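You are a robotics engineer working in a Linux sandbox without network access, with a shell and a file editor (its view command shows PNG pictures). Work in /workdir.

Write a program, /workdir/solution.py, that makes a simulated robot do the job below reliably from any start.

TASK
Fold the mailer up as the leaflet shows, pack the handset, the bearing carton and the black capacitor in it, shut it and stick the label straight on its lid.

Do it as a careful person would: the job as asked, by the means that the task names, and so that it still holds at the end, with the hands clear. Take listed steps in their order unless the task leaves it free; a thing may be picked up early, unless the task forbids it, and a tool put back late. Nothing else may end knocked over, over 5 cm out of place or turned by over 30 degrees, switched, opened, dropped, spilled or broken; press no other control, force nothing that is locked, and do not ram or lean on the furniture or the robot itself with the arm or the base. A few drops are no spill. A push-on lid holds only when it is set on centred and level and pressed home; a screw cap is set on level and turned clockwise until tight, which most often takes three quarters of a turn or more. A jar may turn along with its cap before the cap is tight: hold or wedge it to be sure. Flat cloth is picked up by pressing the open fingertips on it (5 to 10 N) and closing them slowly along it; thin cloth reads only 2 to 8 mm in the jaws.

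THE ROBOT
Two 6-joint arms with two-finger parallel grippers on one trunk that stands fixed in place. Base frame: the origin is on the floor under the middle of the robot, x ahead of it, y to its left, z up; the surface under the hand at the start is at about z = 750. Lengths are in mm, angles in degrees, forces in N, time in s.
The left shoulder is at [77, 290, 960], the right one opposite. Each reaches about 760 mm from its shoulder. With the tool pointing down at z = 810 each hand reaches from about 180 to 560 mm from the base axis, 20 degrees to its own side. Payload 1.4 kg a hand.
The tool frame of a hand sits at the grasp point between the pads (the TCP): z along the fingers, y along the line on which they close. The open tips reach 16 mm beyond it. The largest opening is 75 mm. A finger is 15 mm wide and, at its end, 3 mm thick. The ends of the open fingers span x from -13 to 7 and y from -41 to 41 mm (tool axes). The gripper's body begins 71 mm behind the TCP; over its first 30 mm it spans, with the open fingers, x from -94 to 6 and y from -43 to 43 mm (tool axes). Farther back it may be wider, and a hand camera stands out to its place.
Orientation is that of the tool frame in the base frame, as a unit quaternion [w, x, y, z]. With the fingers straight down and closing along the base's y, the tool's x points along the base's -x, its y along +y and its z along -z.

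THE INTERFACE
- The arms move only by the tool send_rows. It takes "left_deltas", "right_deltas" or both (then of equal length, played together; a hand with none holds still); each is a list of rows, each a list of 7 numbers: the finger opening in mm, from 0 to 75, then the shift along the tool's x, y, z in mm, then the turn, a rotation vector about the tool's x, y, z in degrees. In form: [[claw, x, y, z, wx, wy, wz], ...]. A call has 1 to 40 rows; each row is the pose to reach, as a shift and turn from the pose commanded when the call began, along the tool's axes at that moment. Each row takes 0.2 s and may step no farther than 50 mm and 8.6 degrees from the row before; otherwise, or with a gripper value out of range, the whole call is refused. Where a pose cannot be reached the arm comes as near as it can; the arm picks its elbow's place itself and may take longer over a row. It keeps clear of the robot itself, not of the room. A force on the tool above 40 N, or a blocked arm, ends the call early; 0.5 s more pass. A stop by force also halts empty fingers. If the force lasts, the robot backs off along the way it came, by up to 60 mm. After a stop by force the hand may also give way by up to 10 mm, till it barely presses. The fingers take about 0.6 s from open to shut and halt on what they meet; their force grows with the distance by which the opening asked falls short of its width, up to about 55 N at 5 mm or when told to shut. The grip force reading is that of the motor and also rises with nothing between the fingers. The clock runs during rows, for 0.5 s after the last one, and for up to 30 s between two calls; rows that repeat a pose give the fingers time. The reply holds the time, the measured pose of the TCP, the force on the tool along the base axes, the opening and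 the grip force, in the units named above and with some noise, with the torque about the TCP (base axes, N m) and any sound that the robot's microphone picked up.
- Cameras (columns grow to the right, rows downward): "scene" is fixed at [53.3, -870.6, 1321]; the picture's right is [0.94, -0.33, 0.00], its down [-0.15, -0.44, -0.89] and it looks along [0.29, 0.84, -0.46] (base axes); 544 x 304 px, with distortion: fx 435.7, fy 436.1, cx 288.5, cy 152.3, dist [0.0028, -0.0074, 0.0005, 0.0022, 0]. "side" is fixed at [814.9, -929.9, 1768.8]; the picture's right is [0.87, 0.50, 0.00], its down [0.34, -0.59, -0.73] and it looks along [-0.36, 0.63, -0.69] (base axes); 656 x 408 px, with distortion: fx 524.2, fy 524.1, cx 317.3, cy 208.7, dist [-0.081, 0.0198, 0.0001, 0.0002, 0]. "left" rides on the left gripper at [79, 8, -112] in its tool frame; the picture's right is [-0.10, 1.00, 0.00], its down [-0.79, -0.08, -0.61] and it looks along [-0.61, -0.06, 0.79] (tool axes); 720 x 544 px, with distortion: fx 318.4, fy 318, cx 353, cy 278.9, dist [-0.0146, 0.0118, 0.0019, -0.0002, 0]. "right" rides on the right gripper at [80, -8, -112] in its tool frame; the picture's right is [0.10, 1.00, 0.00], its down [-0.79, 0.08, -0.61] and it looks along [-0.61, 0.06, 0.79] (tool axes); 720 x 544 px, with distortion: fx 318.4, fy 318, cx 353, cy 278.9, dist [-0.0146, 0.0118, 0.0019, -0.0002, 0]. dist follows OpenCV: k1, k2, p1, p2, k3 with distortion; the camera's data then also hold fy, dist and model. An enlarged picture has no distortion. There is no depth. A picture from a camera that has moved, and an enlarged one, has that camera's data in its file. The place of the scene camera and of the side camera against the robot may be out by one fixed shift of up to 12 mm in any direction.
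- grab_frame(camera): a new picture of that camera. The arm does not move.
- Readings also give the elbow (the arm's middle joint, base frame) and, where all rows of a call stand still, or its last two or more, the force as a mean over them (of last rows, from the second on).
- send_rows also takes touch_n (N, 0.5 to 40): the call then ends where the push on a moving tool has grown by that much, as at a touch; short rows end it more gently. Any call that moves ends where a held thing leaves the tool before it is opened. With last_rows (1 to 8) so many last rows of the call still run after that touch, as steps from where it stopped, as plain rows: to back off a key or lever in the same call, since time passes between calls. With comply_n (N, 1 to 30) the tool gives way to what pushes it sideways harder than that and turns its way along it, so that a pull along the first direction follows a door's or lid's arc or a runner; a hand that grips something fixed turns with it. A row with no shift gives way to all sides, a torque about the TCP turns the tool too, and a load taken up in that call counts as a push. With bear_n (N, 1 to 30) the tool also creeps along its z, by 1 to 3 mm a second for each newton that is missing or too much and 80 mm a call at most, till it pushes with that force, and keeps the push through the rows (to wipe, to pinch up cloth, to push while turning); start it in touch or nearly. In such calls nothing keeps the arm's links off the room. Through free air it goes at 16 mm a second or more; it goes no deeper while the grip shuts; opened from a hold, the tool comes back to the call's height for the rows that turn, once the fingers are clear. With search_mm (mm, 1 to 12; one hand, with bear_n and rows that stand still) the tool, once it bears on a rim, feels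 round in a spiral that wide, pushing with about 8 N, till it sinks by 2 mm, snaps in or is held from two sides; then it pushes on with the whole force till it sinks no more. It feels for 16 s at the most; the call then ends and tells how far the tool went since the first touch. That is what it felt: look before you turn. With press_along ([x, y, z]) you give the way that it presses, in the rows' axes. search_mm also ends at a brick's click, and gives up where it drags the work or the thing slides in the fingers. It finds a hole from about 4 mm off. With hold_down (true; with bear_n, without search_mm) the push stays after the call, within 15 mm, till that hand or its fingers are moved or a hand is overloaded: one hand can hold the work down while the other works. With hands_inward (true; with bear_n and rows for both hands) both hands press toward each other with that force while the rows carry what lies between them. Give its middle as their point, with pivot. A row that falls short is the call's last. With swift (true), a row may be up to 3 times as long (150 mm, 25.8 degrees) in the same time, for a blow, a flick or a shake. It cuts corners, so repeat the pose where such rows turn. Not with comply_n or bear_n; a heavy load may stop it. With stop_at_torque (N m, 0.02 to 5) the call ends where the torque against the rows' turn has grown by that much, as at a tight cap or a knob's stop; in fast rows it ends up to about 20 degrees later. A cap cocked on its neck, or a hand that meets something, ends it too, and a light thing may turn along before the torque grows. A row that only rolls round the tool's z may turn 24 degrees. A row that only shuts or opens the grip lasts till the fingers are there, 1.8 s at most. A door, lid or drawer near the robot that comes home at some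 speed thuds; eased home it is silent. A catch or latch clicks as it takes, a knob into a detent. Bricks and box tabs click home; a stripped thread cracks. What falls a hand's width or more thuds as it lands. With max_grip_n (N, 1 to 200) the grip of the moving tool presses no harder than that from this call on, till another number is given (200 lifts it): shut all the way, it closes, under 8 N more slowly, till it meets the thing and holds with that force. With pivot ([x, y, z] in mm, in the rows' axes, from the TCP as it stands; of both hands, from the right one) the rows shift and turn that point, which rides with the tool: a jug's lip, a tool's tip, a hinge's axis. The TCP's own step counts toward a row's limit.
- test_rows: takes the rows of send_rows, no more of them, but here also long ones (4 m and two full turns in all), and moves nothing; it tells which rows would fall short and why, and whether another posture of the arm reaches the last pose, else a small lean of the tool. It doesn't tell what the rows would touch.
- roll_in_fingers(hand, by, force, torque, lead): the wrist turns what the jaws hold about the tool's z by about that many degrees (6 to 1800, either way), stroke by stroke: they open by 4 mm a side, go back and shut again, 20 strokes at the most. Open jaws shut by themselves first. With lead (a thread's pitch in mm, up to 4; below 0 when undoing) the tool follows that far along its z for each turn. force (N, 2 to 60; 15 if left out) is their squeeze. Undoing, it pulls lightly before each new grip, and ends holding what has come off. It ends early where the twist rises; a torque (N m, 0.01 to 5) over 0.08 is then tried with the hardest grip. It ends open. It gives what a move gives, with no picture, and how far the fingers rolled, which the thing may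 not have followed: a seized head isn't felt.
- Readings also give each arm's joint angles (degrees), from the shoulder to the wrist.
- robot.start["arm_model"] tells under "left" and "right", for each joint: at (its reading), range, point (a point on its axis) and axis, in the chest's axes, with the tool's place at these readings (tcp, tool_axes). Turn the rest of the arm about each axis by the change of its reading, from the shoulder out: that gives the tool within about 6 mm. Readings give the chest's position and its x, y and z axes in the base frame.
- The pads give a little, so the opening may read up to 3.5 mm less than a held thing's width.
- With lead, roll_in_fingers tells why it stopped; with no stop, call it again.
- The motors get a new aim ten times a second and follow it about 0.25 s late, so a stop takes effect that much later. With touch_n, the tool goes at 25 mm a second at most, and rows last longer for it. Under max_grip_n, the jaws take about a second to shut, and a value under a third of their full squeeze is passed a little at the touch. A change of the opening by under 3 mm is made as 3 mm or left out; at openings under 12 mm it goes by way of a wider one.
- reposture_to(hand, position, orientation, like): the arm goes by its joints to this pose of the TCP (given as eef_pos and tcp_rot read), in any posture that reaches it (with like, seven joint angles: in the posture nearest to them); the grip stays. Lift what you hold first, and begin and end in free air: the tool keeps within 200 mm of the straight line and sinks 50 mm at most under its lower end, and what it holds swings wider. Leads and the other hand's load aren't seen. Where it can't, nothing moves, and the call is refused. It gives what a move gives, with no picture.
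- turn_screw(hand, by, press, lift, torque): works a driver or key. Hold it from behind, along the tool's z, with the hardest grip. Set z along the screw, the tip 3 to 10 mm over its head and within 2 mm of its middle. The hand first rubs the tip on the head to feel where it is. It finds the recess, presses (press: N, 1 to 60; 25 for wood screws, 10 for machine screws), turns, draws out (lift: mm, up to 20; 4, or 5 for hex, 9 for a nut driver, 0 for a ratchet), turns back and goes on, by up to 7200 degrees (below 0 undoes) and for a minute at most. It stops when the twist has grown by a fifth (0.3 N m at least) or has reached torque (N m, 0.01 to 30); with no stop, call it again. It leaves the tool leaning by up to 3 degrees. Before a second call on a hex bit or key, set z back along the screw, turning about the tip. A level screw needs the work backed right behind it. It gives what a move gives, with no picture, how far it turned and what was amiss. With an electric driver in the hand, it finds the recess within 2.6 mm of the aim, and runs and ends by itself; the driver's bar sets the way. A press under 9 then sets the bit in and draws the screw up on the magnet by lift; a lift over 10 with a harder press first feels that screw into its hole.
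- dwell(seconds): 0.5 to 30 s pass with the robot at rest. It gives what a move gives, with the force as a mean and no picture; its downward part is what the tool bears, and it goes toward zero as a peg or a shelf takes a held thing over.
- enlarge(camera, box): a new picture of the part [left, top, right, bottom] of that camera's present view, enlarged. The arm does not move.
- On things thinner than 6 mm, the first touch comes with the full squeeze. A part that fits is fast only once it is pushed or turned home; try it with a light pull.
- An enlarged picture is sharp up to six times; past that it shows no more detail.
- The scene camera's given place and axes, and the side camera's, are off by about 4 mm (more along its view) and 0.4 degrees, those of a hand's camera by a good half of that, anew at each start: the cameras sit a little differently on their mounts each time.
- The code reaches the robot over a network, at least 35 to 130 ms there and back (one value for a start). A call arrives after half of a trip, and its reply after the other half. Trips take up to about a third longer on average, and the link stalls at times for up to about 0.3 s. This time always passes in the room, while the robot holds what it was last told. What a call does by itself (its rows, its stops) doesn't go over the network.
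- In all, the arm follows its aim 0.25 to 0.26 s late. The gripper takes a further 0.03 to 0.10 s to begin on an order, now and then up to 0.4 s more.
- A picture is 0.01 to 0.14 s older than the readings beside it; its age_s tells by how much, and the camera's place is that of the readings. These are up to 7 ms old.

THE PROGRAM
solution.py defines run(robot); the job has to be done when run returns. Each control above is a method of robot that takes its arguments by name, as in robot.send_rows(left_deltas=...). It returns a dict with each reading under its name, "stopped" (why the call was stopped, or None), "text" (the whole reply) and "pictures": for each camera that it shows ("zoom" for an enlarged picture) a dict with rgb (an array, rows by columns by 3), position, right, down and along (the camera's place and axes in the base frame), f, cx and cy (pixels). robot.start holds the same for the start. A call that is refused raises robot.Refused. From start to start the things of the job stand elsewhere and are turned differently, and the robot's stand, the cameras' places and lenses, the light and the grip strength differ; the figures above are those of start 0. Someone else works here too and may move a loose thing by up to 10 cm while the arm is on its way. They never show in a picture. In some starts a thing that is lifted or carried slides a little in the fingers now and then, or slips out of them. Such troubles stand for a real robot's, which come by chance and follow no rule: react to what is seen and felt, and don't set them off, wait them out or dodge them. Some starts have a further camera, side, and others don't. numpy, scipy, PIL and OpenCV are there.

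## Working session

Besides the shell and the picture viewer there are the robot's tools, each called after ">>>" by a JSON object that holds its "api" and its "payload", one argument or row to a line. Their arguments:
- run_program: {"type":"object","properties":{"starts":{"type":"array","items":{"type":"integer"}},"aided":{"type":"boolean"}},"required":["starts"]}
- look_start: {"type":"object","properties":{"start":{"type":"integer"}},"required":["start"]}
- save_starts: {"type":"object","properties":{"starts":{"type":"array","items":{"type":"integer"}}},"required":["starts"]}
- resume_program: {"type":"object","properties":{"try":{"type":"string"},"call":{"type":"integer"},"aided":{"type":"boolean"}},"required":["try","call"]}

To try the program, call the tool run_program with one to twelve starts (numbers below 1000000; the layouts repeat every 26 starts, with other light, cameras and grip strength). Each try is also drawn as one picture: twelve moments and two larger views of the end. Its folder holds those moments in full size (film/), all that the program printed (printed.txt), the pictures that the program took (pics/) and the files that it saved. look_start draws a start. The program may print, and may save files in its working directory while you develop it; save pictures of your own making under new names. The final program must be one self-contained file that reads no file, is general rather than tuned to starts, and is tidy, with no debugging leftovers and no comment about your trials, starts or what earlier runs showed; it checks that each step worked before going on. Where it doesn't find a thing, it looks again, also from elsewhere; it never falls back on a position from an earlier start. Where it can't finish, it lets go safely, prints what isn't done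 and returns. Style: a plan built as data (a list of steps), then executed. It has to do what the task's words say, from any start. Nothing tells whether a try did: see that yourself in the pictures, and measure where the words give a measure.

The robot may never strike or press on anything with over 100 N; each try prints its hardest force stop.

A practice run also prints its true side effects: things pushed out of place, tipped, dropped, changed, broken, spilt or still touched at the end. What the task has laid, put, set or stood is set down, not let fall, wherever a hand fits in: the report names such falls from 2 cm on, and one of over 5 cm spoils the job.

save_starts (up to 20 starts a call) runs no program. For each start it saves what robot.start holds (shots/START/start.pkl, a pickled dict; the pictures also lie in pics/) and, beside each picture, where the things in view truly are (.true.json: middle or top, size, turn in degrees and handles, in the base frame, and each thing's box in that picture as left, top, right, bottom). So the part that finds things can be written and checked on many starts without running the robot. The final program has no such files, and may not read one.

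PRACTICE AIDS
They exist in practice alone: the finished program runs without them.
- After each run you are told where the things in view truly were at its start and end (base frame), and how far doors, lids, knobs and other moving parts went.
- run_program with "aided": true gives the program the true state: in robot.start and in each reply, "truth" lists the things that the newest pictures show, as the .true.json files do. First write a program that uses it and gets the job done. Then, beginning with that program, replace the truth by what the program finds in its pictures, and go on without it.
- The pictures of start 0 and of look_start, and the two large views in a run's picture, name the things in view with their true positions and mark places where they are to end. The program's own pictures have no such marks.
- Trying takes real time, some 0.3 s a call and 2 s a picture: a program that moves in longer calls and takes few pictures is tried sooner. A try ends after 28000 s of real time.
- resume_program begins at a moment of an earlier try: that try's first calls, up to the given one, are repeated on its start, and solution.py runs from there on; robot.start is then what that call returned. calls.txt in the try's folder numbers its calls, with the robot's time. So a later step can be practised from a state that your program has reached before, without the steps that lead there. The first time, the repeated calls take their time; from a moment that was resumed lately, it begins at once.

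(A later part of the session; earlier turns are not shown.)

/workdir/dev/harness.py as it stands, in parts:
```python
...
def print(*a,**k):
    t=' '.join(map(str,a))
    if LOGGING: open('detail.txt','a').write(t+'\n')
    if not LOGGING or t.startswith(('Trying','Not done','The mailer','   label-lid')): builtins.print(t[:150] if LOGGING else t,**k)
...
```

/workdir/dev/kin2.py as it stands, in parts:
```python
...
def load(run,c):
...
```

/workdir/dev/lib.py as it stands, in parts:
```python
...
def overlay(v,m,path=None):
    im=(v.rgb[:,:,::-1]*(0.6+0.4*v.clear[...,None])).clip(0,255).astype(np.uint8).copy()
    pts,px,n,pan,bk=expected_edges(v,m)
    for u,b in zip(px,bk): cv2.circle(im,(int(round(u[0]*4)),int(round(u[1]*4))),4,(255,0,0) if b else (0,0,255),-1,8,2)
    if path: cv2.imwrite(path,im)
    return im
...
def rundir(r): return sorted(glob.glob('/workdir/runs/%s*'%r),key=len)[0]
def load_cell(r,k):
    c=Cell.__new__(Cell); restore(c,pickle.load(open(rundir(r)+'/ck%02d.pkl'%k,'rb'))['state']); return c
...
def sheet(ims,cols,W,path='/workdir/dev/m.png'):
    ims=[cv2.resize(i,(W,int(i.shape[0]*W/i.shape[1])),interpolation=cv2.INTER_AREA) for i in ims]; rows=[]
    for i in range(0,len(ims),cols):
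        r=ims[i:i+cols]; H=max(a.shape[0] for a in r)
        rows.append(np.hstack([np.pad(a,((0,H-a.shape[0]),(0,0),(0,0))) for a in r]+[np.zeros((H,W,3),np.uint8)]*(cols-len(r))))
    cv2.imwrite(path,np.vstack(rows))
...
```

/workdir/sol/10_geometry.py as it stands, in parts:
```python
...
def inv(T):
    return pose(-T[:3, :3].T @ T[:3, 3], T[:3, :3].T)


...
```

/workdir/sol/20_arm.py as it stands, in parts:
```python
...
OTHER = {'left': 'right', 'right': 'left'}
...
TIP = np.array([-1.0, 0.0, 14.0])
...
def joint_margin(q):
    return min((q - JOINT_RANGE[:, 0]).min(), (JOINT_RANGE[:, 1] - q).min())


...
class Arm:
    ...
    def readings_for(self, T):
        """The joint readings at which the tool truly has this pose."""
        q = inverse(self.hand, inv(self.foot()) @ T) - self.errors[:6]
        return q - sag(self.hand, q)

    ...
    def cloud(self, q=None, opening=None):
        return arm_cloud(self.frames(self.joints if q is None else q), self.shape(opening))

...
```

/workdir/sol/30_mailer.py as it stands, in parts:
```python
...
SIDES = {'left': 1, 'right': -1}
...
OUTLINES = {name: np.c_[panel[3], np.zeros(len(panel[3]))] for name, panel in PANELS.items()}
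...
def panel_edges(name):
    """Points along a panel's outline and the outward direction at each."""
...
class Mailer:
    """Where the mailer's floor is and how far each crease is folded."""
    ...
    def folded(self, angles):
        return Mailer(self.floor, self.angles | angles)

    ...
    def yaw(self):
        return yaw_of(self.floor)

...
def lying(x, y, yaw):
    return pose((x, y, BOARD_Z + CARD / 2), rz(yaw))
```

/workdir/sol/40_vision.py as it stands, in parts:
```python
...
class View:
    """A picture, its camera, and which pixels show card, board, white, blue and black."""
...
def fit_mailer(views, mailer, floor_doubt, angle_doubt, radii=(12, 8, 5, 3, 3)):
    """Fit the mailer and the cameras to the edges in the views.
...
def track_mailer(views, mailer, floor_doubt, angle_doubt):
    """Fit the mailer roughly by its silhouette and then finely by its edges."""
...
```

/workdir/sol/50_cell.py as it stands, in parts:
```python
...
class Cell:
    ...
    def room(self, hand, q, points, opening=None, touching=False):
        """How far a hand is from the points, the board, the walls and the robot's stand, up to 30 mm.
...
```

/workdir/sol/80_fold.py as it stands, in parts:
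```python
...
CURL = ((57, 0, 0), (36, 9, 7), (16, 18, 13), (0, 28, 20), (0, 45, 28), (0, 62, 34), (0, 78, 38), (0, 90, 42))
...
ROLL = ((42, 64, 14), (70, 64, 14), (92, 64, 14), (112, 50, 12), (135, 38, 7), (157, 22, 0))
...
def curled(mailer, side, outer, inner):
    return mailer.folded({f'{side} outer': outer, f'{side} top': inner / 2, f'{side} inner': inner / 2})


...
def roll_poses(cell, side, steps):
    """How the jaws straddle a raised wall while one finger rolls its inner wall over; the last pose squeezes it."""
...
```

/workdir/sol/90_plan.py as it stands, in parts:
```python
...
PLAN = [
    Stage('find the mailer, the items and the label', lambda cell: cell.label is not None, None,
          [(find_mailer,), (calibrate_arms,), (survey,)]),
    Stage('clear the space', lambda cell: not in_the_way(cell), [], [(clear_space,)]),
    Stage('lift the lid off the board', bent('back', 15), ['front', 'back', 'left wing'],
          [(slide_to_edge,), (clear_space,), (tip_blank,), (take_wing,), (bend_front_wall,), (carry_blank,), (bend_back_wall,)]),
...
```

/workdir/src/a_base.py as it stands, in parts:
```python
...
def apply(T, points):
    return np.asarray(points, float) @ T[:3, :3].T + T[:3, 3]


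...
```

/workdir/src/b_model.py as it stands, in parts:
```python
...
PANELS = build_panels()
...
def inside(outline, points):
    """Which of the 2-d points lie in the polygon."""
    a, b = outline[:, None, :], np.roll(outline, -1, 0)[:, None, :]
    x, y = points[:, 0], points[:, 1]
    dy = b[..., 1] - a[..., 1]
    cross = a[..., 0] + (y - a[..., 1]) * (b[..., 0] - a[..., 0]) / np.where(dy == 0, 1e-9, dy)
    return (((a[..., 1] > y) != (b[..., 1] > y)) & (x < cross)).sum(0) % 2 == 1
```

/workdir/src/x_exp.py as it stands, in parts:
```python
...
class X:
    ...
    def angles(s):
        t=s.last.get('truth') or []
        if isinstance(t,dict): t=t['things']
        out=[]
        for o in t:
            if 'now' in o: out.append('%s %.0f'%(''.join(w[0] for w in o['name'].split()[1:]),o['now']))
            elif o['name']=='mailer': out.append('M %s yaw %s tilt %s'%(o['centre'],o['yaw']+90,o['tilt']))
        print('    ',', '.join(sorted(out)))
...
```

View /workdir/dev/m.png

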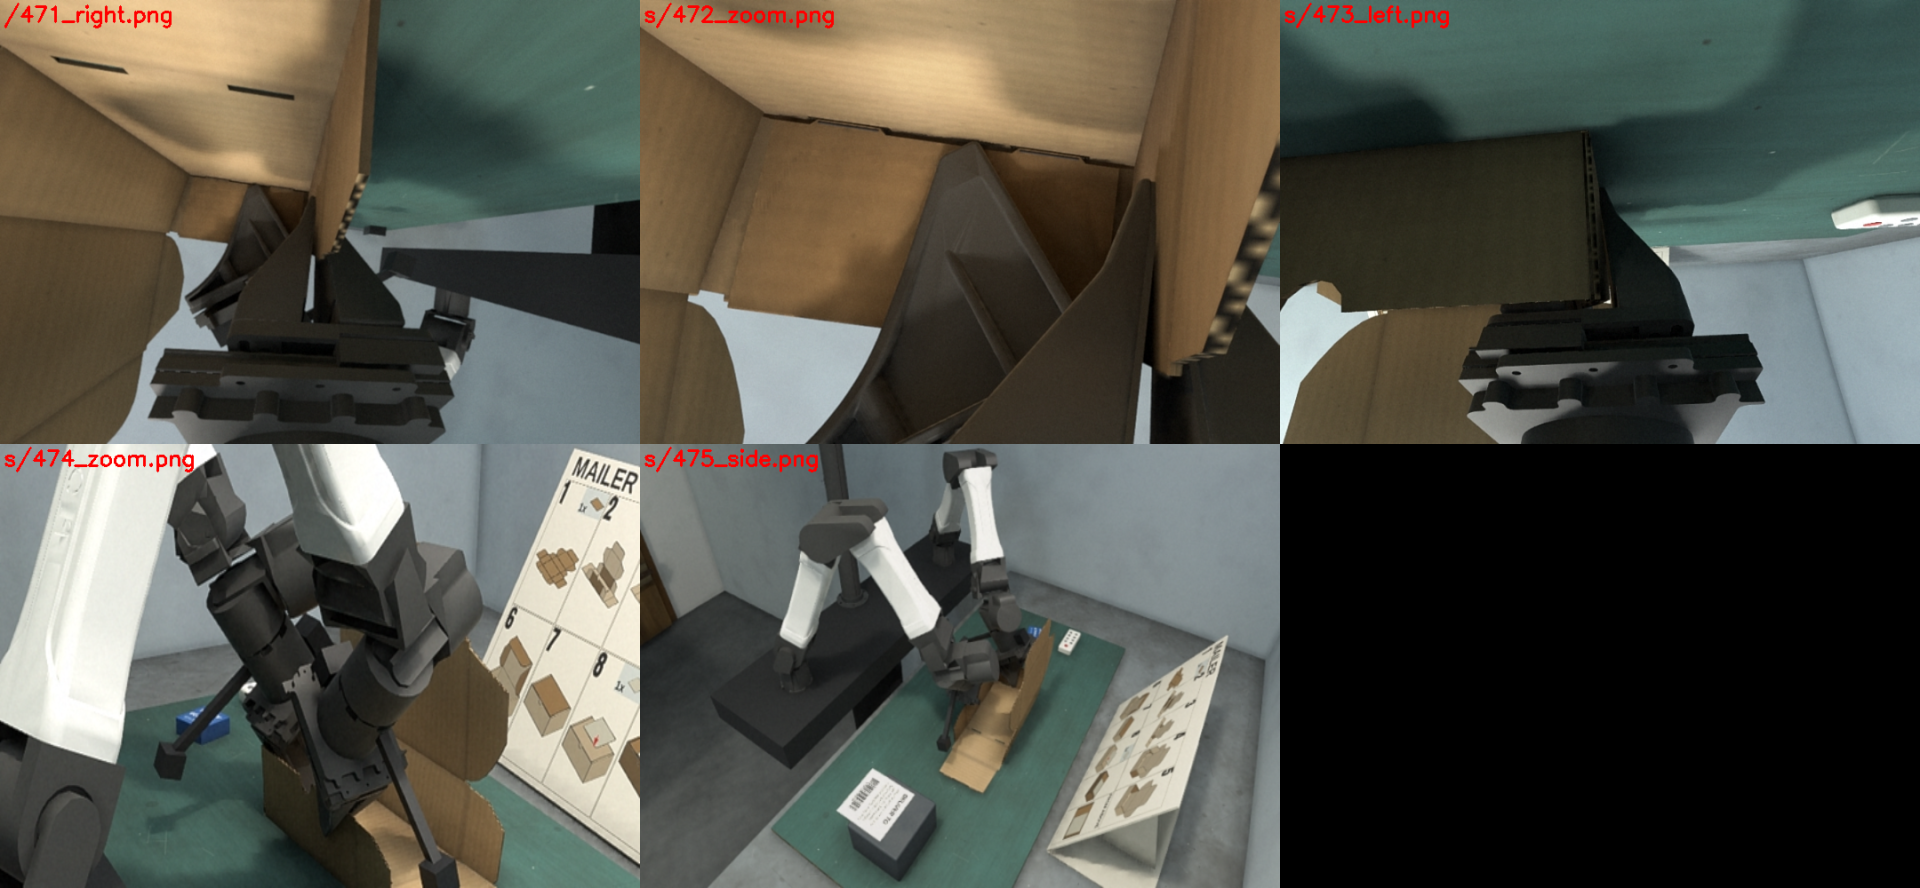

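```bash
cd /workdir; cat > dev/e72.py <<'E'
exec(open('/workdir/dev/lib.py').read())
FLAT=[st for S in PLAN for st in S.steps]
K=[k for k,st in enumerate(FLAT) if st[0] is roll_side]; KB=[k for k,st in enumerate(FLAT) if st[0] is raise_front_wall][0]
def graze(m,side):
    "back angle at which lid+wing clear the rolling flap"
    st=[curled(m,side,o,i) for _,o,i in CURL[4:]]+[curled(m,side,90,i) for i in (55,70,92)]
    P=np.vstack([apply(s.poses[side+' inner'],np.vstack([panel_edges(side+' inner')[0],OUTLINES[side+' inner']])) for s in st])
    for b in np.arange(95,60,-.5):
        q=m.folded({'back':b}); ok=True
        for n in ('lid',side+' wing'):
            L=apply(inv(q.poses[n]),P); ok&=not (inside(PANELS[n][3],L)&(L[:,2]<.8)).any()
        if ok: return b
if __name__=='__main__':
  for d in sorted(glob.glob('runs/11[04]_*'))+sorted(glob.glob('runs/106_*')):
    r=d[5:]; a=load_cell(r,KB).mailer.angles; s='%s after back: b%.0f lid %.0f W %.0f'%(r,a['back'],a['lid'],a['left wing'])
    for k,side in zip(K,SIDES):
        try: c=load_cell(r,k)
        except Exception: continue
        a=c.mailer.angles; s+=' | %s b%.0f lid %.0f W %.0f graze %.0f'%(side[0],a['back'],a['lid'],a[side+' wing'],graze(c.mailer,side))
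        if side=='right': continue
        c.refusal=lambda *a:None
        try:
            st,P=roll_poses(c,side,ROLL); O=[o for _,o,_ in ROLL]+[10]
            s+=' lean %.0f rooms %s'%(np.degrees(np.arccos(-P[-1][2,2])),[int(c.room(side,c.arms[side].readings_for(T),m.cloud(set(PANELS)-{'lid','tuck',side+' wing'}),o)) for T,m,o in zip(P,st,O)])
        except Trouble as e: s+=' NO ROOM'
    print(s)
E
python3 dev/e72.py
cat > dev/e73.py <<'E'
__name__='x'
exec(open('/workdir/dev/e72.py').read())
def pic(d,n):
    f=glob.glob(d+'/pics/%03d_*.png'%n)[0]; p=json.load(open(f[:-3]+'json')); p['rgb']=cv2.imread(f)[:,:,::-1]
    return View(p,None,(5,.5) if 'zoom' in f else (8,3))
d=rundir('115_start423'); ims=[]
for N,ang in (((312,313,314,315),{}),((410,411,412,413),{'left back ear':80,'left front ear':86})):
    V=[pic(d,n) for n in N]; m=Mailer(lying(440,-36,3),{'front':88,'back':88,'lid':5,'left wing':10}|ang)
    m,sh=track_mailer(V[2:],m,(15,15,.3,.2,.2,5),{'back':5,'lid':8,'left wing':9})
    for _ in range(3): m,sh=fit_mailer(V,m,(5,5,.3,.2,.2,2),{'back':3,'lid':5,'left wing':9},(25,18,12,8,5,3,3))
    print(m.floor[:3,3],m.yaw(),{k:round(v) for k,v in m.angles.items() if v},sh,graze(m,'left')); ims+=[cv2.resize(overlay(v,m),(720,500)) for v in V]
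sheet(ims,4,480)
E
python3 dev/e73.py
```

```text
110_start390 after back: b86 lid 11 W 2 | l b89 lid 9 W 2 graze 87 lean 36 rooms [1, 1, 1, 2, 2, 4, 2] | r b88 lid 8 W 0 graze 88
110_start391 after back: b87 lid 10 W -1 | l b89 lid 9 W 1 graze 87 lean 36 rooms [1, 1, 2, 1, 2, 4, 2] | r b88 lid 9 W 0 graze 88
110_start392 after back: b86 lid 9 W 5 | l b88 lid 7 W 3 graze 88 lean 36 rooms [3, 2, 4, 3, 3, 4, 4] | r b89 lid 6 W 0 graze 89
110_start393 after back: b87 lid 9 W 1 | l b89 lid 9 W 1 graze 88 lean 36 rooms [0, 1, 1, 2, 2, 5, 3] | r b87 lid 9 W 0 graze 88
110_start394 after back: b88 lid 8 W 1 | l b89 lid 8 W 2 graze 88 lean 36 rooms [2, 2, 2, 2, 3, 5, 4] | r b87 lid 8 W 0 graze 88
110_start395 after back: b87 lid 9 W -0 | l b89 lid 9 W 2 graze 87 lean 36 rooms [1, 1, 2, 2, 2, 4, 2] | r b88 lid 9 W 0 graze 88
110_start396 after back: b87 lid 8 W 6 | l b88 lid 6 W 4 graze 88 lean 36 rooms [4, 3, 3, 5, 4, 4, 4] | r b88 lid 6 W 0 graze 89
110_start397 after back: b86 lid 10 W 3 | l b88 lid 8 W 3 graze 87 lean 36 rooms [1, 3, 2, 2, 2, 5, 4] | r b87 lid 9 W 0 graze 88
110_start398 after back: b88 lid 9 W 1 | l b90 lid 9 W 2 graze 87 lean 36 rooms [0, 1, 2, 1, 1, 2, 2] | r b88 lid 9 W 0 graze 88
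110_start399 after back: b87 lid 11 W -1 | l b89 lid 10 W 2 graze 86 lean 36 rooms [-1, 1, 2, 1, 2, 2, 3] | r b88 lid 11 W 0 graze 86
110_start400 after back: b85 lid 13 W 2 | l b89 lid 11 W 3 graze 86 lean 36 rooms [0, 1, 2, 1, 2, 3, 2] | r b88 lid 10 W 0 graze 87
110_start401 after back: b86 lid 10 W 2 | l b88 lid 9 W 0 graze 87 lean 36 rooms [2, 3, 2, 2, 3, 5, 4] | r b88 lid 8 W 0 graze 88
114_start403 after back: b87 lid 10 W 2 | l b89 lid 10 W 2 graze 86 lean 36 rooms [0, 1, 2, 1, 1, 2, 2] | r b87 lid 10 W 0 graze 87
114_start409 after back: b86 lid 11 W -1 | l b89 lid 9 W 2 graze 87 lean 36 rooms [0, 1, 2, 1, 2, 3, 2] | r b87 lid 10 W 0 graze 87
114_start410 after back: b86 lid 10 W -2 | l b88 lid 10 W -2 graze 87 lean 36 rooms [1, 1, 2, 1, 2, 4, 3] | r b87 lid 11 W 0 graze 86
114_start411 after back: b85 lid 11 W 0 | l b89 lid 9 W -1 graze 88 lean 36 rooms [1, 1, 1, 2, 3, 5, 2] | r b87 lid 8 W 0 graze 88
114_start414 after back: b87 lid 11 W 2 | l b89 lid 10 W 1 graze 87 lean 36 rooms [0, 1, 2, 1, 2, 3, 2] | r b86 lid 11 W 0 graze 86
114_start415 after back: b88 lid 9 W 3 | l b90 lid 8 W 2 graze 88 lean 36 rooms [0, 1, 2, 1, 2, 2, 2] | r b88 lid 9 W 0 graze 88
114_start416 after back: b85 lid 11 W 2 | l b88 lid 9 W 2 graze 87 lean 36 rooms [1, 2, 2, 3, 3, 5, 4] | r b88 lid 9 W 0 graze 88
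114_start417 after back: b87 lid 9 W -1 | l b89 lid 10 W 1 graze 87 lean 36 rooms [0, 1, 2, 1, 2, 3, 2] | r b88 lid 9 W 0 graze 88
106_start300 after back: b87 lid 11 W 0 | l b89 lid 10 W 2 graze 86 lean 36 rooms [0, 1, 2, 1, 2, 3, 2] | r b86 lid 12 W 0 graze 86
106_start309 after back: b87 lid 9 W 3 | l b89 lid 8 W 2 graze 88 lean 36 rooms [1, 2, 2, 3, 3, 5, 3] | r b87 lid 9 W 0 graze 88
106_start371 after back: b87 lid 10 W 1 | l b89 lid 9 W 2 graze 87 lean 36 rooms [1, 1, 2, 3, 2, 5, 3] | r b87 lid 9 W 0 graze 88
106_start373 after back: b87 lid 9 W -2 | l b89 lid 8 W 1 graze 88 lean 36 rooms [0, 1, 1, 2, 2, 5, 3] | r b89 lid 7 W 0 graze 88
106_start376 after back: b87 lid 10 W 3 | l b88 lid 9 W 1 graze 87 lean 36 rooms [1, 1, 1, 2, 2, 5, 3] | r b88 lid 8 W 0 graze 88
106_start379 after back: b88 lid 8 W 1 | l b89 lid 8 W -0 graze 88 lean 36 rooms [0, 1, 1, 2, 2, 5, 3] | r b88 lid 7 W 0 graze 88
[435.2 -42.5 762.8] 4.57838225943254 {'front': 88, 'back': 86, 'lid': 10, 'left wing': 0} 0.7314112291350531 87.0
[442.8 -40.2 762.8] 4.361562984878025 {'front': 88, 'back': 88, 'lid': 10, 'left front ear': 86, 'left back ear': 80, 'left wing': 1} 0.6829408385985066 87.0Traceback (most recent call last):
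  File "/workdir/dev/e72.py", line 15, in <module>
    r=d[5:]; a=load_cell(r,KB).mailer.angles; s='%s after back: b%.0f lid %.0f W %.0f'%(r,a['back'],a['lid'],a['left wing'])
               ~~~~~~~~~^^^^^^
  File "<string>", line 22, in load_cell
FileNotFoundError: [Errno 2] No such file or directory: '/workdir/runs/106_start386/ck13.pkl'
```

View /workdir/dev/m.png

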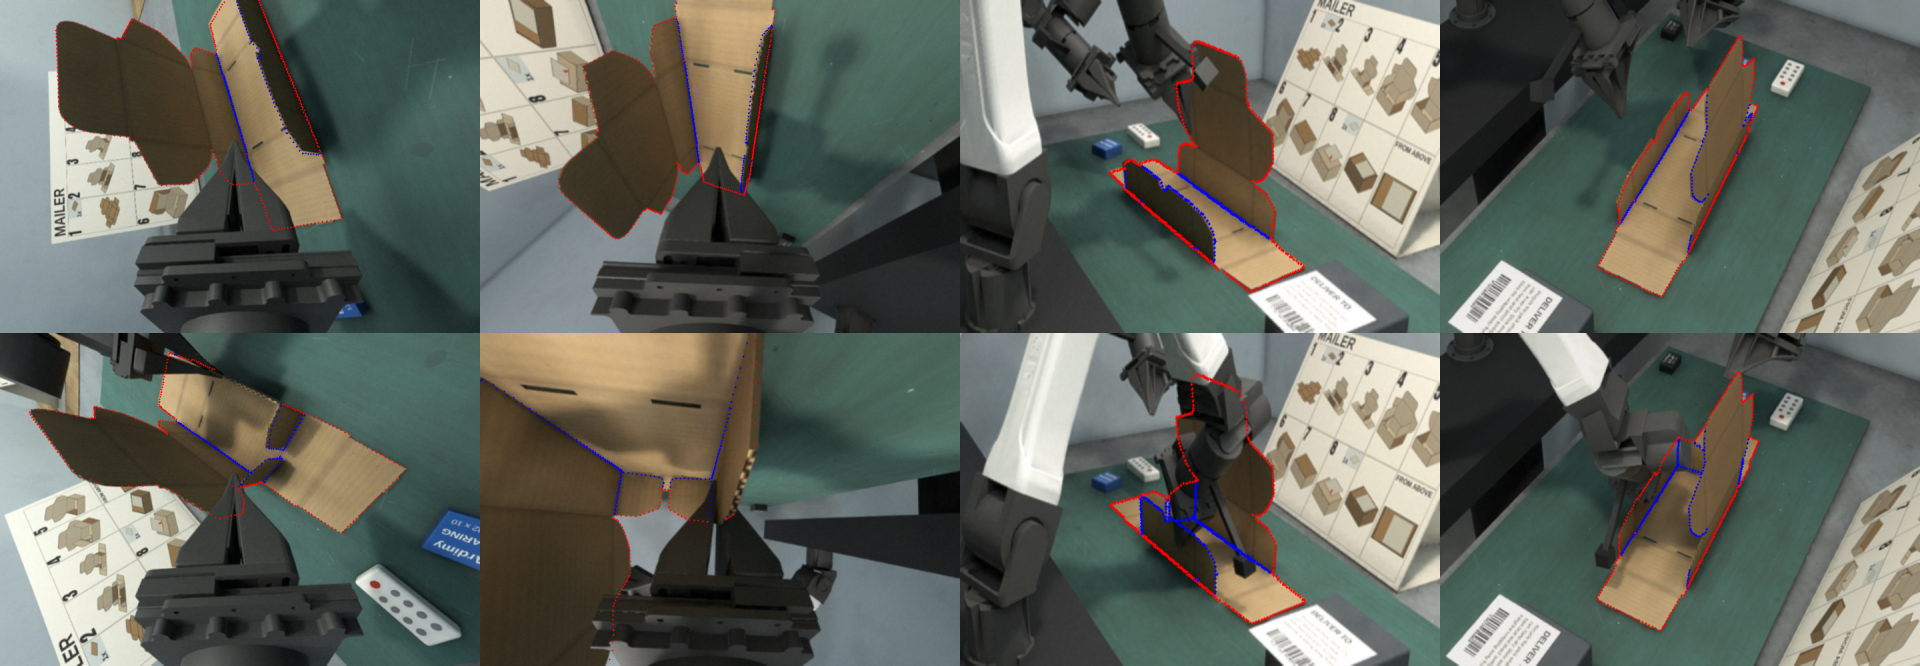

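```bash
cd /workdir; sed -n 60,175p sol/20_arm.py; cat > dev/e74.py <<'E'
__name__='x'
exec(open('/workdir/dev/e72.py').read())
for r in ('114_start409','110_start397'):
  for k,side in zip(K,SIDES):
    c=load_cell(r,k); c.refusal=lambda *a:None; a=c.arms[side]; s=SIDES[side]; print(r,side,c.mailer.floor[:2,3],c.mailer.yaw())
    st,P=roll_poses(c,side,ROLL); O=[o for _,o,_ in ROLL]+[10]
    handled = tuple(f'{side} {part}' for part in ('outer', 'top', 'inner', 'front ear', 'back ear'))
    for T,m,o in zip(P,st,O):
        pts=m.cloud(set(PANELS)-{'lid','tuck',side+' wing'}); q=a.readings_for(T)
        R=[c.room(side,q,p[None],o) for p in pts[::3]]; p=pts[::3][np.argmin(R)]
        print('  tip',apply(inv(m.floor),apply(T,TIP)),'room %.0f'%min(R),'at box',apply(inv(m.floor),p),'tool',apply(inv(T),p),'| front %.0f other %.0f none %.0f margin %.0f'%(c.room(side,q,m.cloud(set(PANELS)-{'front'}),o),c.room(side,q,c.arms[OTHER[side]].cloud(),o),c.room(side,q,np.array([[0,0,0.]]),o),joint_margin(q)),q)
E
python3 dev/e74.py
```

```text
def at(point, rotation, tip=TIP):
    """The tool pose that has the fingertips at a point."""
    return pose(np.asarray(point, float) - rotation @ tip, rotation)


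def joint_margin(q):
    return min((q - JOINT_RANGE[:, 0]).min(), (JOINT_RANGE[:, 1] - q).min())


def joint_axes(hand, frames):
    """Direction of, and a point on, each joint's axis."""
    turret, upper, fore, wrist, motor, _ = frames
    s = SIGN[hand]
    axes = [-s * UP, upper[:3, 1], fore[:3, 1], wrist[:3, 1], s * motor[:3, 0], s * motor[:3, 2]]
    return np.array(axes), np.array([F[:3, 3] for F in (turret, upper, fore, wrist, motor, motor)])


def joint_torques(hand, q, force):
    """What each joint must give, in N m, for the fingertips to push with a force."""
    frames = link_frames(hand, q)
    axes, origins = joint_axes(hand, frames)
    return (np.cross(apply(frames[-1], TIP) - origins, force) * axes).sum(1) / 1000


def sag(hand, q):
    """How far the arm's own weight bends each joint."""
    frames = link_frames(hand, q)
    axes, origins = joint_axes(hand, frames)
    mass = np.array([0] + [m for m, _ in MASSES])
    centres = np.array([(0, 0, 0)] + [apply(F, c) for F, (_, c) in zip(frames[1:], MASSES)])
    arms = np.triu(np.ones((6, 6))) * mass
    levers = arms @ centres - arms.sum(1)[:, None] * origins
    return SAG * 9.81e-3 * (levers[:, 0] * axes[:, 1] - levers[:, 1] * axes[:, 0])


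class Shape:
    """A union of convex parts."""

    def __init__(self, parts):
        hulls = [np.unique(ConvexHull(part).equations.round(4), axis=0) for part in parts]
        self.parts = parts
        self.planes = np.vstack(hulls).astype(np.float32)
        self.starts = np.cumsum([0] + [len(hull) for hull in hulls[:-1]])
        self.vertices = np.vstack(parts)
        self.bounds = self.vertices.min(0) - 30, self.vertices.max(0) + 30
        self.cloud = np.unique(np.vstack([
            spaced(part[i], part[j], 14) for part in parts for face in ConvexHull(part).simplices
            for i, j in zip(face, np.roll(face, 1))]) // 9 * 9 + 4.5, axis=0)

    def distances(self, points):
        beyond = self.planes[:, :3] @ points.T.astype(np.float32) + self.planes[:, 3:]
        return np.maximum.reduceat(beyond, self.starts).min(0)

    def clearance(self, T, points, grant=lambda local: 0):
        """How far the shape, at a pose, is from the nearest point, up to 30 mm."""
        local = apply(inv(T), points)
        local = local[((local > self.bounds[0]) & (local < self.bounds[1])).all(1)]
        return (self.distances(local) + grant(local)).min(initial=30)


@lru_cache(maxsize=None)
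def hand_shape(opening, load):
    """The gripper with its camera and the corners of what it carries, in the tool frame."""
    parts = [np.array(load)] if load else []
    for s in (1, -1):
        cuts = [corners((5 - width, 5), (s * opening / 2, s * (opening / 2 + thick)), (16 - height,))
                for height, width, thick in FINGER]
        parts += [np.vstack(pair) for pair in zip(cuts, cuts[1:])]
        parts.append(corners((35 * s - 44, 49 * s - 44), (s * opening / 2, s * (opening / 2 - 44)), (-60, -71)))
    ring = [rz(a) @ (33, 0, 0) for a in range(0, 360, 45)]
    parts.append(corners((-94, 6), (-46, 46), (-71, -101)))
    parts.append(np.array([p + (-44, 0, z) for p in ring for z in (-101, -196)]))
    parts.append(corners((-15, 70), (-10, 10), (-104, -120)))
    parts.append(corners((62, 99), (-22, 22), (-93, -131)))
    return Shape(parts)


def link_spheres(frames):
    """Centres of spheres of 40 mm radius that cover the wrist with its motor, and the forearm."""
    fore, wrist, motor = (F[:3, 3] for F in frames[2:5])
    return np.vstack([apply(frames[3], [(74, 0, -74), (42, 0, -74)]), np.linspace(motor, wrist, 3), np.linspace(wrist, fore, 7)[1:]])


def link_clearance(spheres, points):
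    near = points[((points > spheres.min(0) - 70) & (points < spheres.max(0) + 70)).all(1)]
    return np.linalg.norm(near[:, None] - spheres, axis=2).min(initial=70) - 40


def arm_cloud(frames, shape):
    shell = corners((-23, 23), (-23, 23), (-23, 23))
    return np.vstack([apply(frames[-1], shape.cloud)] + [shell + centre for centre in link_spheres(frames)])


class Arm:
    """One arm: how its readings err, what it was told and where it is."""

    def __init__(self, hand):
        self.hand = hand
        self.errors = np.zeros(17)      # joint zeros, foot shift, foot tilt, camera shift, camera turn
        self.mount = np.eye(4)
        self.joints = np.zeros(6)
        self.command = np.eye(4)
        self.adrift = False             # the robot fell short of a row and took another pose for the command
        self.goal = np.zeros(6)
        self.lead = np.zeros(6)
        self.heading = np.zeros(6)
        self.opening = 75.0
        self.width = 75.0
        self.force = np.zeros(3)
        self.load = ()

    def foot(self):
        tilt = rx(self.errors[9]) @ ry(self.errors[10])
        return pose(self.errors[6:9]) @ about((60, 300 * SIGN[self.hand], 900), tilt)

    def frames(self, q):
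114_start409 left [425.5 -33.3] -0.0972499117009609
  tip [-0.  94.6 91.6] room 1 at box [ 34.9  72.2 209.6] tool [-93.3 -50.4 -53.7] | front 30 other 30 none 30 margin 49 [ 34.   16.7 118.2   5.9 100.6  36.6]
  tip [ 0.  80.3 77. ] room 2 at box [ 36.5  65.  198.8] tool [-97.8 -44.4 -57.2] | front 30 other 30 none 30 margin 49 [ 35.9  19.9 117.5   3.6 101.7  38.2]
  tip [-0.  75.  62.6] room 6 at box [ 40.2  73.  174. ] tool [-96.7 -28.9 -49.4] | front 30 other 30 none 30 margin 49 [ 36.7  22.4 118.    0.9 102.2  38.8]
  tip [ 0.  68.3 51.2] room 2 at box [ 40.6  60.4 171.1] tool [-101.8  -32.7  -55.7] | front 30 other 30 none 30 margin 51 [ 38.2  25.1 116.3   1.  104.4  39.1]
  tip [-0.  68.8 38.6] room 3 at box [ 42.1 113.8 153.5] tool [-105.3   30.7  -57.9] | front 25 other 30 none 30 margin 53 [ 40.   28.3 113.5   3.6 108.5  38.3]
  tip [-0.  72.2 29.6] room 4 at box [ 43.7  94.5 147. ] tool [-105.3   22.3  -55.3] | front 21 other 25 none 25 margin 58 [ 41.9  31.7 109.2   8.7 114.1  37.2]
  tip [-0.  83.5 27.1] room 3 at box [ 43.7  94.5 147. ] tool [-106.8   11.   -57.3] | front 19 other 22 none 22 margin 55 [ 40.7  30.7 111.7   6.8 113.5  36. ]
114_start409 right [427.8 -34.4] -0.18356383683335464
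  tip [  0.  -94.6  91.6] room 6 at box [ 42.6 -72.2 210.2] tool [-99.9  50.5 -49.7] | front 30 other 30 none 30 margin 42 [ 23.5  11.7 125.2   4.2  92.6  25.3]
  tip [  0.  -80.3  77. ] room 5 at box [ 43.8 -67.  199.3] tool [-104.3   42.5  -53.7] | front 30 other 30 none 30 margin 42 [ 25.8  14.8 125.3   1.2  93.9  27.1]
  tip [  0.  -75.   62.6] room 5 at box [ 45.1 -56.  188.4] tool [-106.5   48.9  -54.5] | front 30 other 30 none 30 margin 41 [ 26.6  17.3 126.   -2.   94.5  27.8]
  tip [  0.  -68.3  51.2] room 4 at box [ 46.6 -73.  174.4] tool [-110.2   21.1  -56.9] | front 30 other 30 none 30 margin 42 [ 28.5  19.9 125.1  -2.6  97.   28.2]
  tip [ -0.  -68.8  38.6] room 5 at box [ 48.4 -99.3 159. ] tool [-112.6  -15.6  -57.2] | front 26 other 30 none 30 margin 44 [ 30.6  22.8 123.2  -1.3 101.7  27.3]
  tip [  0.  -72.2  29.6] room 4 at box [ 48.8 -38.5 155.3] tool [-114.4   33.7  -59. ] | front 21 other 25 none 25 margin 47 [ 33.   25.8 120.1   2.2 108.   26. ]
  tip [ -0.  -83.5  27.1] room 5 at box [  48.9 -113.8  154. ] tool [-115.2  -30.3  -59.9] | front 20 other 23 none 23 margin 45 [ 31.4  25.1 122.1   0.5 107.2  24.7]
110_start397 left [422.3 -29.9] 0.8884292391328915
  tip [ 0.  94.6 91.6] room 4 at box [ 40.6  72.2 210.2] tool [-98.3 -50.5 -50.8] | front 30 other 30 none 30 margin 48 [ 33.2  16.5 118.9   5.3  98.5  36.9]
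  tip [ 0.  80.3 77. ] room 4 at box [ 41.8  65.  199.3] tool [-102.4  -44.5  -54.5] | front 30 other 30 none 30 margin 49 [ 35.   19.8 118.1   3.   99.6  38.4]
  tip [ 0.  75.  62.6] room 7 at box [ 42.7  73.  191.6] tool [-108.9  -33.1  -61.8] | front 30 other 30 none 30 margin 48 [ 35.7  22.3 118.5   0.3 100.   39. ]
  tip [ 0.  68.3 51.2] room 3 at box [ 44.4  54.  177.5] tool [-107.8  -40.3  -57.5] | front 30 other 30 none 30 margin 50 [ 37.3  25.1 116.8   0.5 102.2  39.3]
  tip [ 0.  68.8 38.6] room 4 at box [ 45.7  38.5 166.3] tool [-110.3  -45.6  -58.6] | front 26 other 30 none 30 margin 53 [ 39.   28.2 114.    3.1 106.4  38.5]
  tip [ 0.  72.2 29.6] room 5 at box [ 47.   60.5 155.3] tool [-112.9  -11.7  -60.1] | front 22 other 25 none 25 margin 57 [ 40.9  31.7 109.7   8.3 111.9  37.4]
  tip [ 0.  83.5 27.2] room 5 at box [ 47.1  94.5 147.3] tool [-109.7   11.   -55.5] | front 20 other 22 none 22 margin 55 [ 39.7  30.7 112.2   6.3 111.3  36.2]
110_start397 right [425.7 -30.1] 1.2492903643559328
  tip [  0.  -94.6  91.6] room 8 at box [ 44.4 -72.2 210.4] tool [-101.5   50.6  -48.8] | front 30 other 30 none 30 margin 40 [ 25.2   9.9 126.8   0.9  95.5  26.3]
  tip [  0.  -80.3  77. ] room 5 at box [ 44.8 -73.  206.2] tool [-109.9   38.4  -59.7] | front 30 other 30 none 30 margin 40 [ 27.5  13.  126.9  -2.2  96.9  28.1]
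  tip [  0.  -75.   62.6] room 5 at box [ 46.2 -73.  191.8] tool [-111.8   33.2  -59.9] | front 30 other 30 none 30 margin 39 [ 28.4  15.5 127.8  -5.5  97.5  28.8]
  tip [  0.  -68.3  51.2] room 5 at box [ 47.9 -73.  174.6] tool [-111.3   21.1  -56.3] | front 30 other 30 none 30 margin 40 [ 30.3  18.1 126.9  -6.3 100.   29.3]
  tip [  0.  -68.8  38.6] room 4 at box [ 48.7 -60.5 166.4] tool [-114.4   23.8  -59.1] | front 26 other 30 none 30 margin 42 [ 32.4  21.1 125.1  -5.1 104.8  28.4]
  tip [  0.  -72.2  29.6] room 4 at box [ 49.8 -38.5 155.5] tool [-115.3   33.7  -58.6] | front 21 other 25 none 25 margin 45 [ 34.9  24.1 122.1  -1.7 111.1  27.2]
  tip [  0.  -83.5  27.2] room 4 at box [  49.9 -113.8  154.2] tool [-116.   -30.3  -59.4] | front 20 other 23 none 23 margin 43 [ 33.3  23.4 124.   -3.4 110.3  25.8]
```

```bash
cd /workdir; cat > dev/e75.py <<'E'
import glob,re,sys
for f in sorted(glob.glob('runs/*/detail.txt')):
    if int(f[5:8])<int(sys.argv[1]): continue
    L=open(f).read().split('\n'); out=[]; step=''
    for l in L:
        if l.startswith('=='): step=l.split()[2]; S=l.split()[3][0].upper()
        g=lambda n:(re.search(r' %s (\S+)'%n,l) or [0,'?'])[1]
        if ' pushed]' in l and step=='fold_back_ear': out.append('|| '+S+' push '+g(S+'BE').split('/')[-1])
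        elif ' real ' in l and step=='fold_front_ear': out.append('BE %s FE %s b %s'%(g(S+'BE'),g(S+'FE'),g('back')))
        elif ' real ' in l and step=='square_back_wall': out.append('sq BE %s'%g(S+'BE'))
        elif (' slid]' in l or ' squeezed]' in l): out.append(l.split()[2][:2]+' b%s t%s'%(g('back').split('/')[-1],g(S+'T').split('/')[-1]))
        elif l.startswith('Trying') and ' wall over' in l: out.append('!!'+l[45:60])
    if out: print(f[5:8],f[14:17],' | '.join(out))
E
python3 dev/e75.py 102
```

```text
102 300 sq BE ? | || L push 154 | BE 92/90 FE 90/90 b 78/79 | sq BE 92/? | sq b86 t74 | sl b87 t88 | || R push 156 | BE 91/? FE 88/88 b 87/88 | sq b? t96 | sl b? t101 | sq b? t101 | sl b? t100 | sq b? t100 | sl b? t100 | sq b? t97 | sl b? t100 | !! right wall ove | !! right wall ove | !! right wall ove | !! right wall ove | !! right wall ove
102 306 sq BE ? | || L push 145 | BE 84/83 FE 90/89 b 62/62 | sq BE 84/? | sq b85 t72 | sl b87 t88 | || R push 155 | BE 91/? FE 89/89 b 87/88 | sq b? t72 | sl b? t88
102 309 sq BE ? | || L push 154 | BE 88/? FE 89/89 b 77/78 | sq BE 88/? | sq b? t73 | sl b87 t88 | || R push 158 | BE 93/? FE 88/88 b 88/88 | sq b? t74 | sl b? t88
102 323 || L push 148 | BE 89/? FE 90/90 b 77/80 | sq BE 89/? | sq b86 t73 | sl b87 t88 | || R push 155 | BE 91/? FE 87/87 b 87/88 | sq b? t72 | sl b? t88
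102 366 || L push 152 | BE 90/88 FE 92/91 b 76/78 | sq BE 90/? | sq b86 t72 | sl b87 t88 | || R push 152 | BE 89/? FE 87/88 b 87/88 | sq b? t72 | sl b? t89
102 368 sq BE ? | || L push 147 | BE 86/85 FE 88/88 b 63/64 | sq BE 86/? | sq b86 t73 | sl b87 t88 | || R push 154 | BE 90/? FE 89/89 b 88/88 | sq b? t72 | sl b? t88
102 374 sq BE ? | || L push 153 | BE 91/? FE 90/89 b 79/80 | sq BE 91/? | sq b86 t73 | sl b87 t88 | || R push 156 | BE 92/? FE 89/90 b 87/88 | sq b? t72 | sl b? t88
102 382 || L push 146 | BE 87/84 FE 88/88 b 65/65 | sq BE 87/? | sq b? t72 | sl b87 t88 | || R push 152 | BE 89/? FE 89/88 b 88/88 | sq b? t72 | sl b? t88
102 383 || L push 154 | BE 90/? FE 88/87 b 75/76 | sq BE 90/? | sq b86 t72 | sl b87 t88 | || R push 151 | BE 90/? FE 90/90 b 86/88 | sq b? t72 | sl b? t88
102 386 sq BE ? | || L push 152 | BE 90/89 FE 89/89 b 77/78 | sq BE 90/? | sq b86 t73 | sl b87 t88 | || R push 156 | BE 92/? FE 85/86 b 88/88 | sq b? t98 | sl b? t101 | sq b? t101 | sl b? t100 | sq b? t100 | sl b? t101 | sq b? t96 | sl b? t100 | !! right wall ove | !! right wall ove | !! right wall ove | !! right wall ove | !! right wall ove
103 300 sq b? t90 | sl b? t95 | !!stopped in row  | sq b? t90 | sl b? t95 | !!stopped in row  | !!the right finge | !!the right finge | sq b? t78 | sl b? t88
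104 300 !!the right hand  | sq b90 t54 | sl b90 t58 | sq b? t54 | sl b90 t60 | sq b90 t55 | sl b90 t59 | sq b? t55 | sl b90 t61 | !!the tabs do not | !!the right hand  | !!the right hand  | sq b90 t54 | sl b90 t57 | sq b? t54 | sl b90 t61 | sq b? t54 | sl b90 t58 | sq b? t54 | sl b90 t76 | !!the tabs do not
105 300 sq b? t77 | sl b89 t89
106 300 || L push 153 | BE 90/89 FE 88/87 b 72/74 | sq BE 90/? | sq b86 t73 | sl b87 t88 | || R push 155 | BE 90/? FE 88/89 b 86/88 | sq b? t78 | sl b? t88
106 309 || L push 145 | BE 86/? FE 87/86 b 72/74 | sq BE 86/? | sq b? t72 | sl b87 t89 | || R push 157 | BE 92/? FE 88/88 b 87/88 | sq b? t76 | sl b? t88
106 371 sq BE ? | || L push 152 | BE 90/? FE 89/89 b 79/79 | sq BE 90/? | sq b? t72 | sl b87 t88 | || R push 156 | BE 92/? FE 89/89 b 87/88 | sq b? t74 | sl b? t88
106 373 sq BE ? | || L push 149 | BE 88/86 FE 91/90 b 62/63 | sq BE 88/? | sq b86 t74 | sl b87 t88 | || R push 157 | BE 91/? FE 87/88 b 89/88 | sq b? t73 | sl b? t88
106 376 || L push 154 | BE 91/? FE 88/88 b 77/79 | sq BE 91/? | sq b86 t73 | sl b87 t88 | || R push 146 | BE 86/? FE 90/90 b 88/88 | sq b? t78 | sl b? t72 | sq b? t84 | sl b? t88
106 379 || L push 147 | BE 88/85 FE 91/91 b 63/64 | sq BE 88/? | sq b? t73 | sl b87 t88 | || R push 157 | BE 92/? FE 90/89 b 88/88 | sq b? t74 | sl b? t88
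106 389 sq BE ? | || L push 149 | BE 89/? FE 91/90 b 79/80 | sq BE 89/? | sq b86 t72 | sl b87 t88 | || R push 157 | BE 91/? FE 86/86 b 88/88 | sq b? t76 | sl b? t86 | sq b? t86 | sl b? t88
110 390 sq BE ? | || L push 154 | BE 90/? FE 88/87 b 76/76 | sq BE 90/? | sq b? t72 | sl b87 t89 | || R push 152 | BE 89/? FE 89/89 b 88/88 | sq b? t72 | sl b? t88
110 391 || L push 147 | BE 87/? FE 89/89 b 79/79 | sq BE 87/? | sq b? t72 | sl b87 t88 | || R push 155 | BE 91/? FE 89/89 b 88/88 | sq b? t77 | sl b? t88
110 392 sq BE ? | || L push 152 | BE 91/88 FE 89/88 b 80/80 | sq BE 91/? | sq b86 t72 | sl b87 t88 | || R push 157 | BE 91/? FE 88/88 b 89/88 | sq b? t73 | sl b? t89
110 393 || L push 150 | BE 88/86 FE 89/88 b 63/64 | sq BE 88/? | sq b? t72 | sl b87 t88 | || R push 157 | BE 92/? FE 89/89 b 87/88 | sq b? t73 | sl b? t88
110 394 || L push 142 | BE 84/? FE 90/89 b 80/81 | sq BE 84/? | sq b84 t72 | sl b84 t86 | sq b84 t85 | sl b87 t88 | || R push 156 | BE 90/? FE 87/88 b 87/88 | sq b? t73 | sl b? t88
110 395 || L push 150 | BE 88/? FE 91/90 b 76/76 | sq BE 88/? | sq b86 t72 | sl b87 t88 | || R push 154 | BE 90/? FE 88/88 b 88/88 | sq b? t73 | sl b? t88
110 396 || L push 143 | BE 85/? FE 90/90 b 78/79 | sq BE 85/? | sq b86 t73 | sl b87 t88 | || R push 154 | BE 89/? FE 85/85 b 88/88 | sq b? t76 | sl b? t88
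110 397 sq BE ? | || L push 150 | BE 88/? FE 88/88 b 75/76 | sq BE 88/? | sq b? t72 | sl b87 t88 | || R push 155 | BE 90/? FE 88/88 b 87/88 | sq b? t72 | sl b? t88
110 398 || L push 146 | BE 87/? FE 89/88 b 78/79 | sq BE 87/? | sq b86 t73 | sl b87 t89 | || R push 157 | BE 92/? FE 87/87 b 88/88 | sq b? t78 | sl b? t88
110 399 || L push 152 | BE 90/88 FE 88/88 b 77/78 | sq BE 90/? | sq b86 t73 | sl b86 t88 | || R push 157 | BE 92/? FE 87/88 b 88/88 | sq b? t76 | sl b? t88
110 400 || L push 149 | BE 90/? FE 91/90 b 79/81 | sq BE 90/? | sq b86 t73 | sl b87 t88 | || R push 150 | BE 88/? FE 87/88 b 88/88 | sq b? t75 | sl b? t88
110 401 sq BE ? | || L push 148 | BE 87/? FE 90/89 b 78/79 | sq BE 87/? | sq b? t72 | sl b87 t88 | || R push 160 | BE 93/? FE 88/88 b 88/88 | sq b? t76 | sl b? t88
111 399 || L push 150
112 397 || L push 150
114 403 || L push 151 | BE 86/86 FE 90/88 b 66/67 | sq BE 86/? | sq b86 t72 | sl b87 t88 | || R push 157 | BE 92/? FE 88/88 b 87/88 | sq b? t77 | sl b? t88
114 409 || L push 147 | BE 86/85 FE 88/88 b 71/72 | sq BE 86/? | sq b86 t73 | sl b87 t88 | || R push 150 | BE 88/? FE 88/89 b 87/88 | sq b? t73 | sl b? t88
114 410 sq BE ? | || L push 151 | BE 89/88 FE 91/90 b 64/65 | sq BE 89/? | sq b86 t74 | sl b87 t88 | || R push 154 | BE 90/? FE 86/87 b 87/88 | sq b? t73 | sl b? t88
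114 411 sq BE ? | || L push 149 | BE 87/? FE 87/87 b 71/73 | sq BE 87/? | sq b86 t73 | sl b87 t88 | || R push 150 | BE 88/? FE 88/88 b 87/88 | sq b? t73 | sl b? t88
114 414 || L push 154 | BE 92/? FE 90/89 b 78/79 | sq BE 92/? | sq b86 t72 | sl b87 t88 | || R push 157 | BE 91/? FE 87/88 b 86/88 | sq b? t78 | sl b? t88
114 415 || L push 151 | BE 89/? FE 89/88 b 78/79 | sq BE 89/? | sq b86 t72 | sl b87 t88 | || R push 148 | BE 86/? FE 86/87 b 88/88 | sq b? t73 | sl b? t88
114 416 || L push 151 | BE 89/87 FE 89/88 b 71/73 | sq BE 89/? | sq b? t72 | sl b87 t88 | || R push 154 | BE 90/? FE 89/89 b 88/88 | sq b? t73 | sl b? t88
114 417 || L push 152 | BE 90/88 FE 90/89 b 63/63 | sq BE 90/? | sq b86 t72 | sl b87 t88 | || R push 152 | BE 89/? FE 89/89 b 88/88 | sq b? t76 | sl b? t88
```

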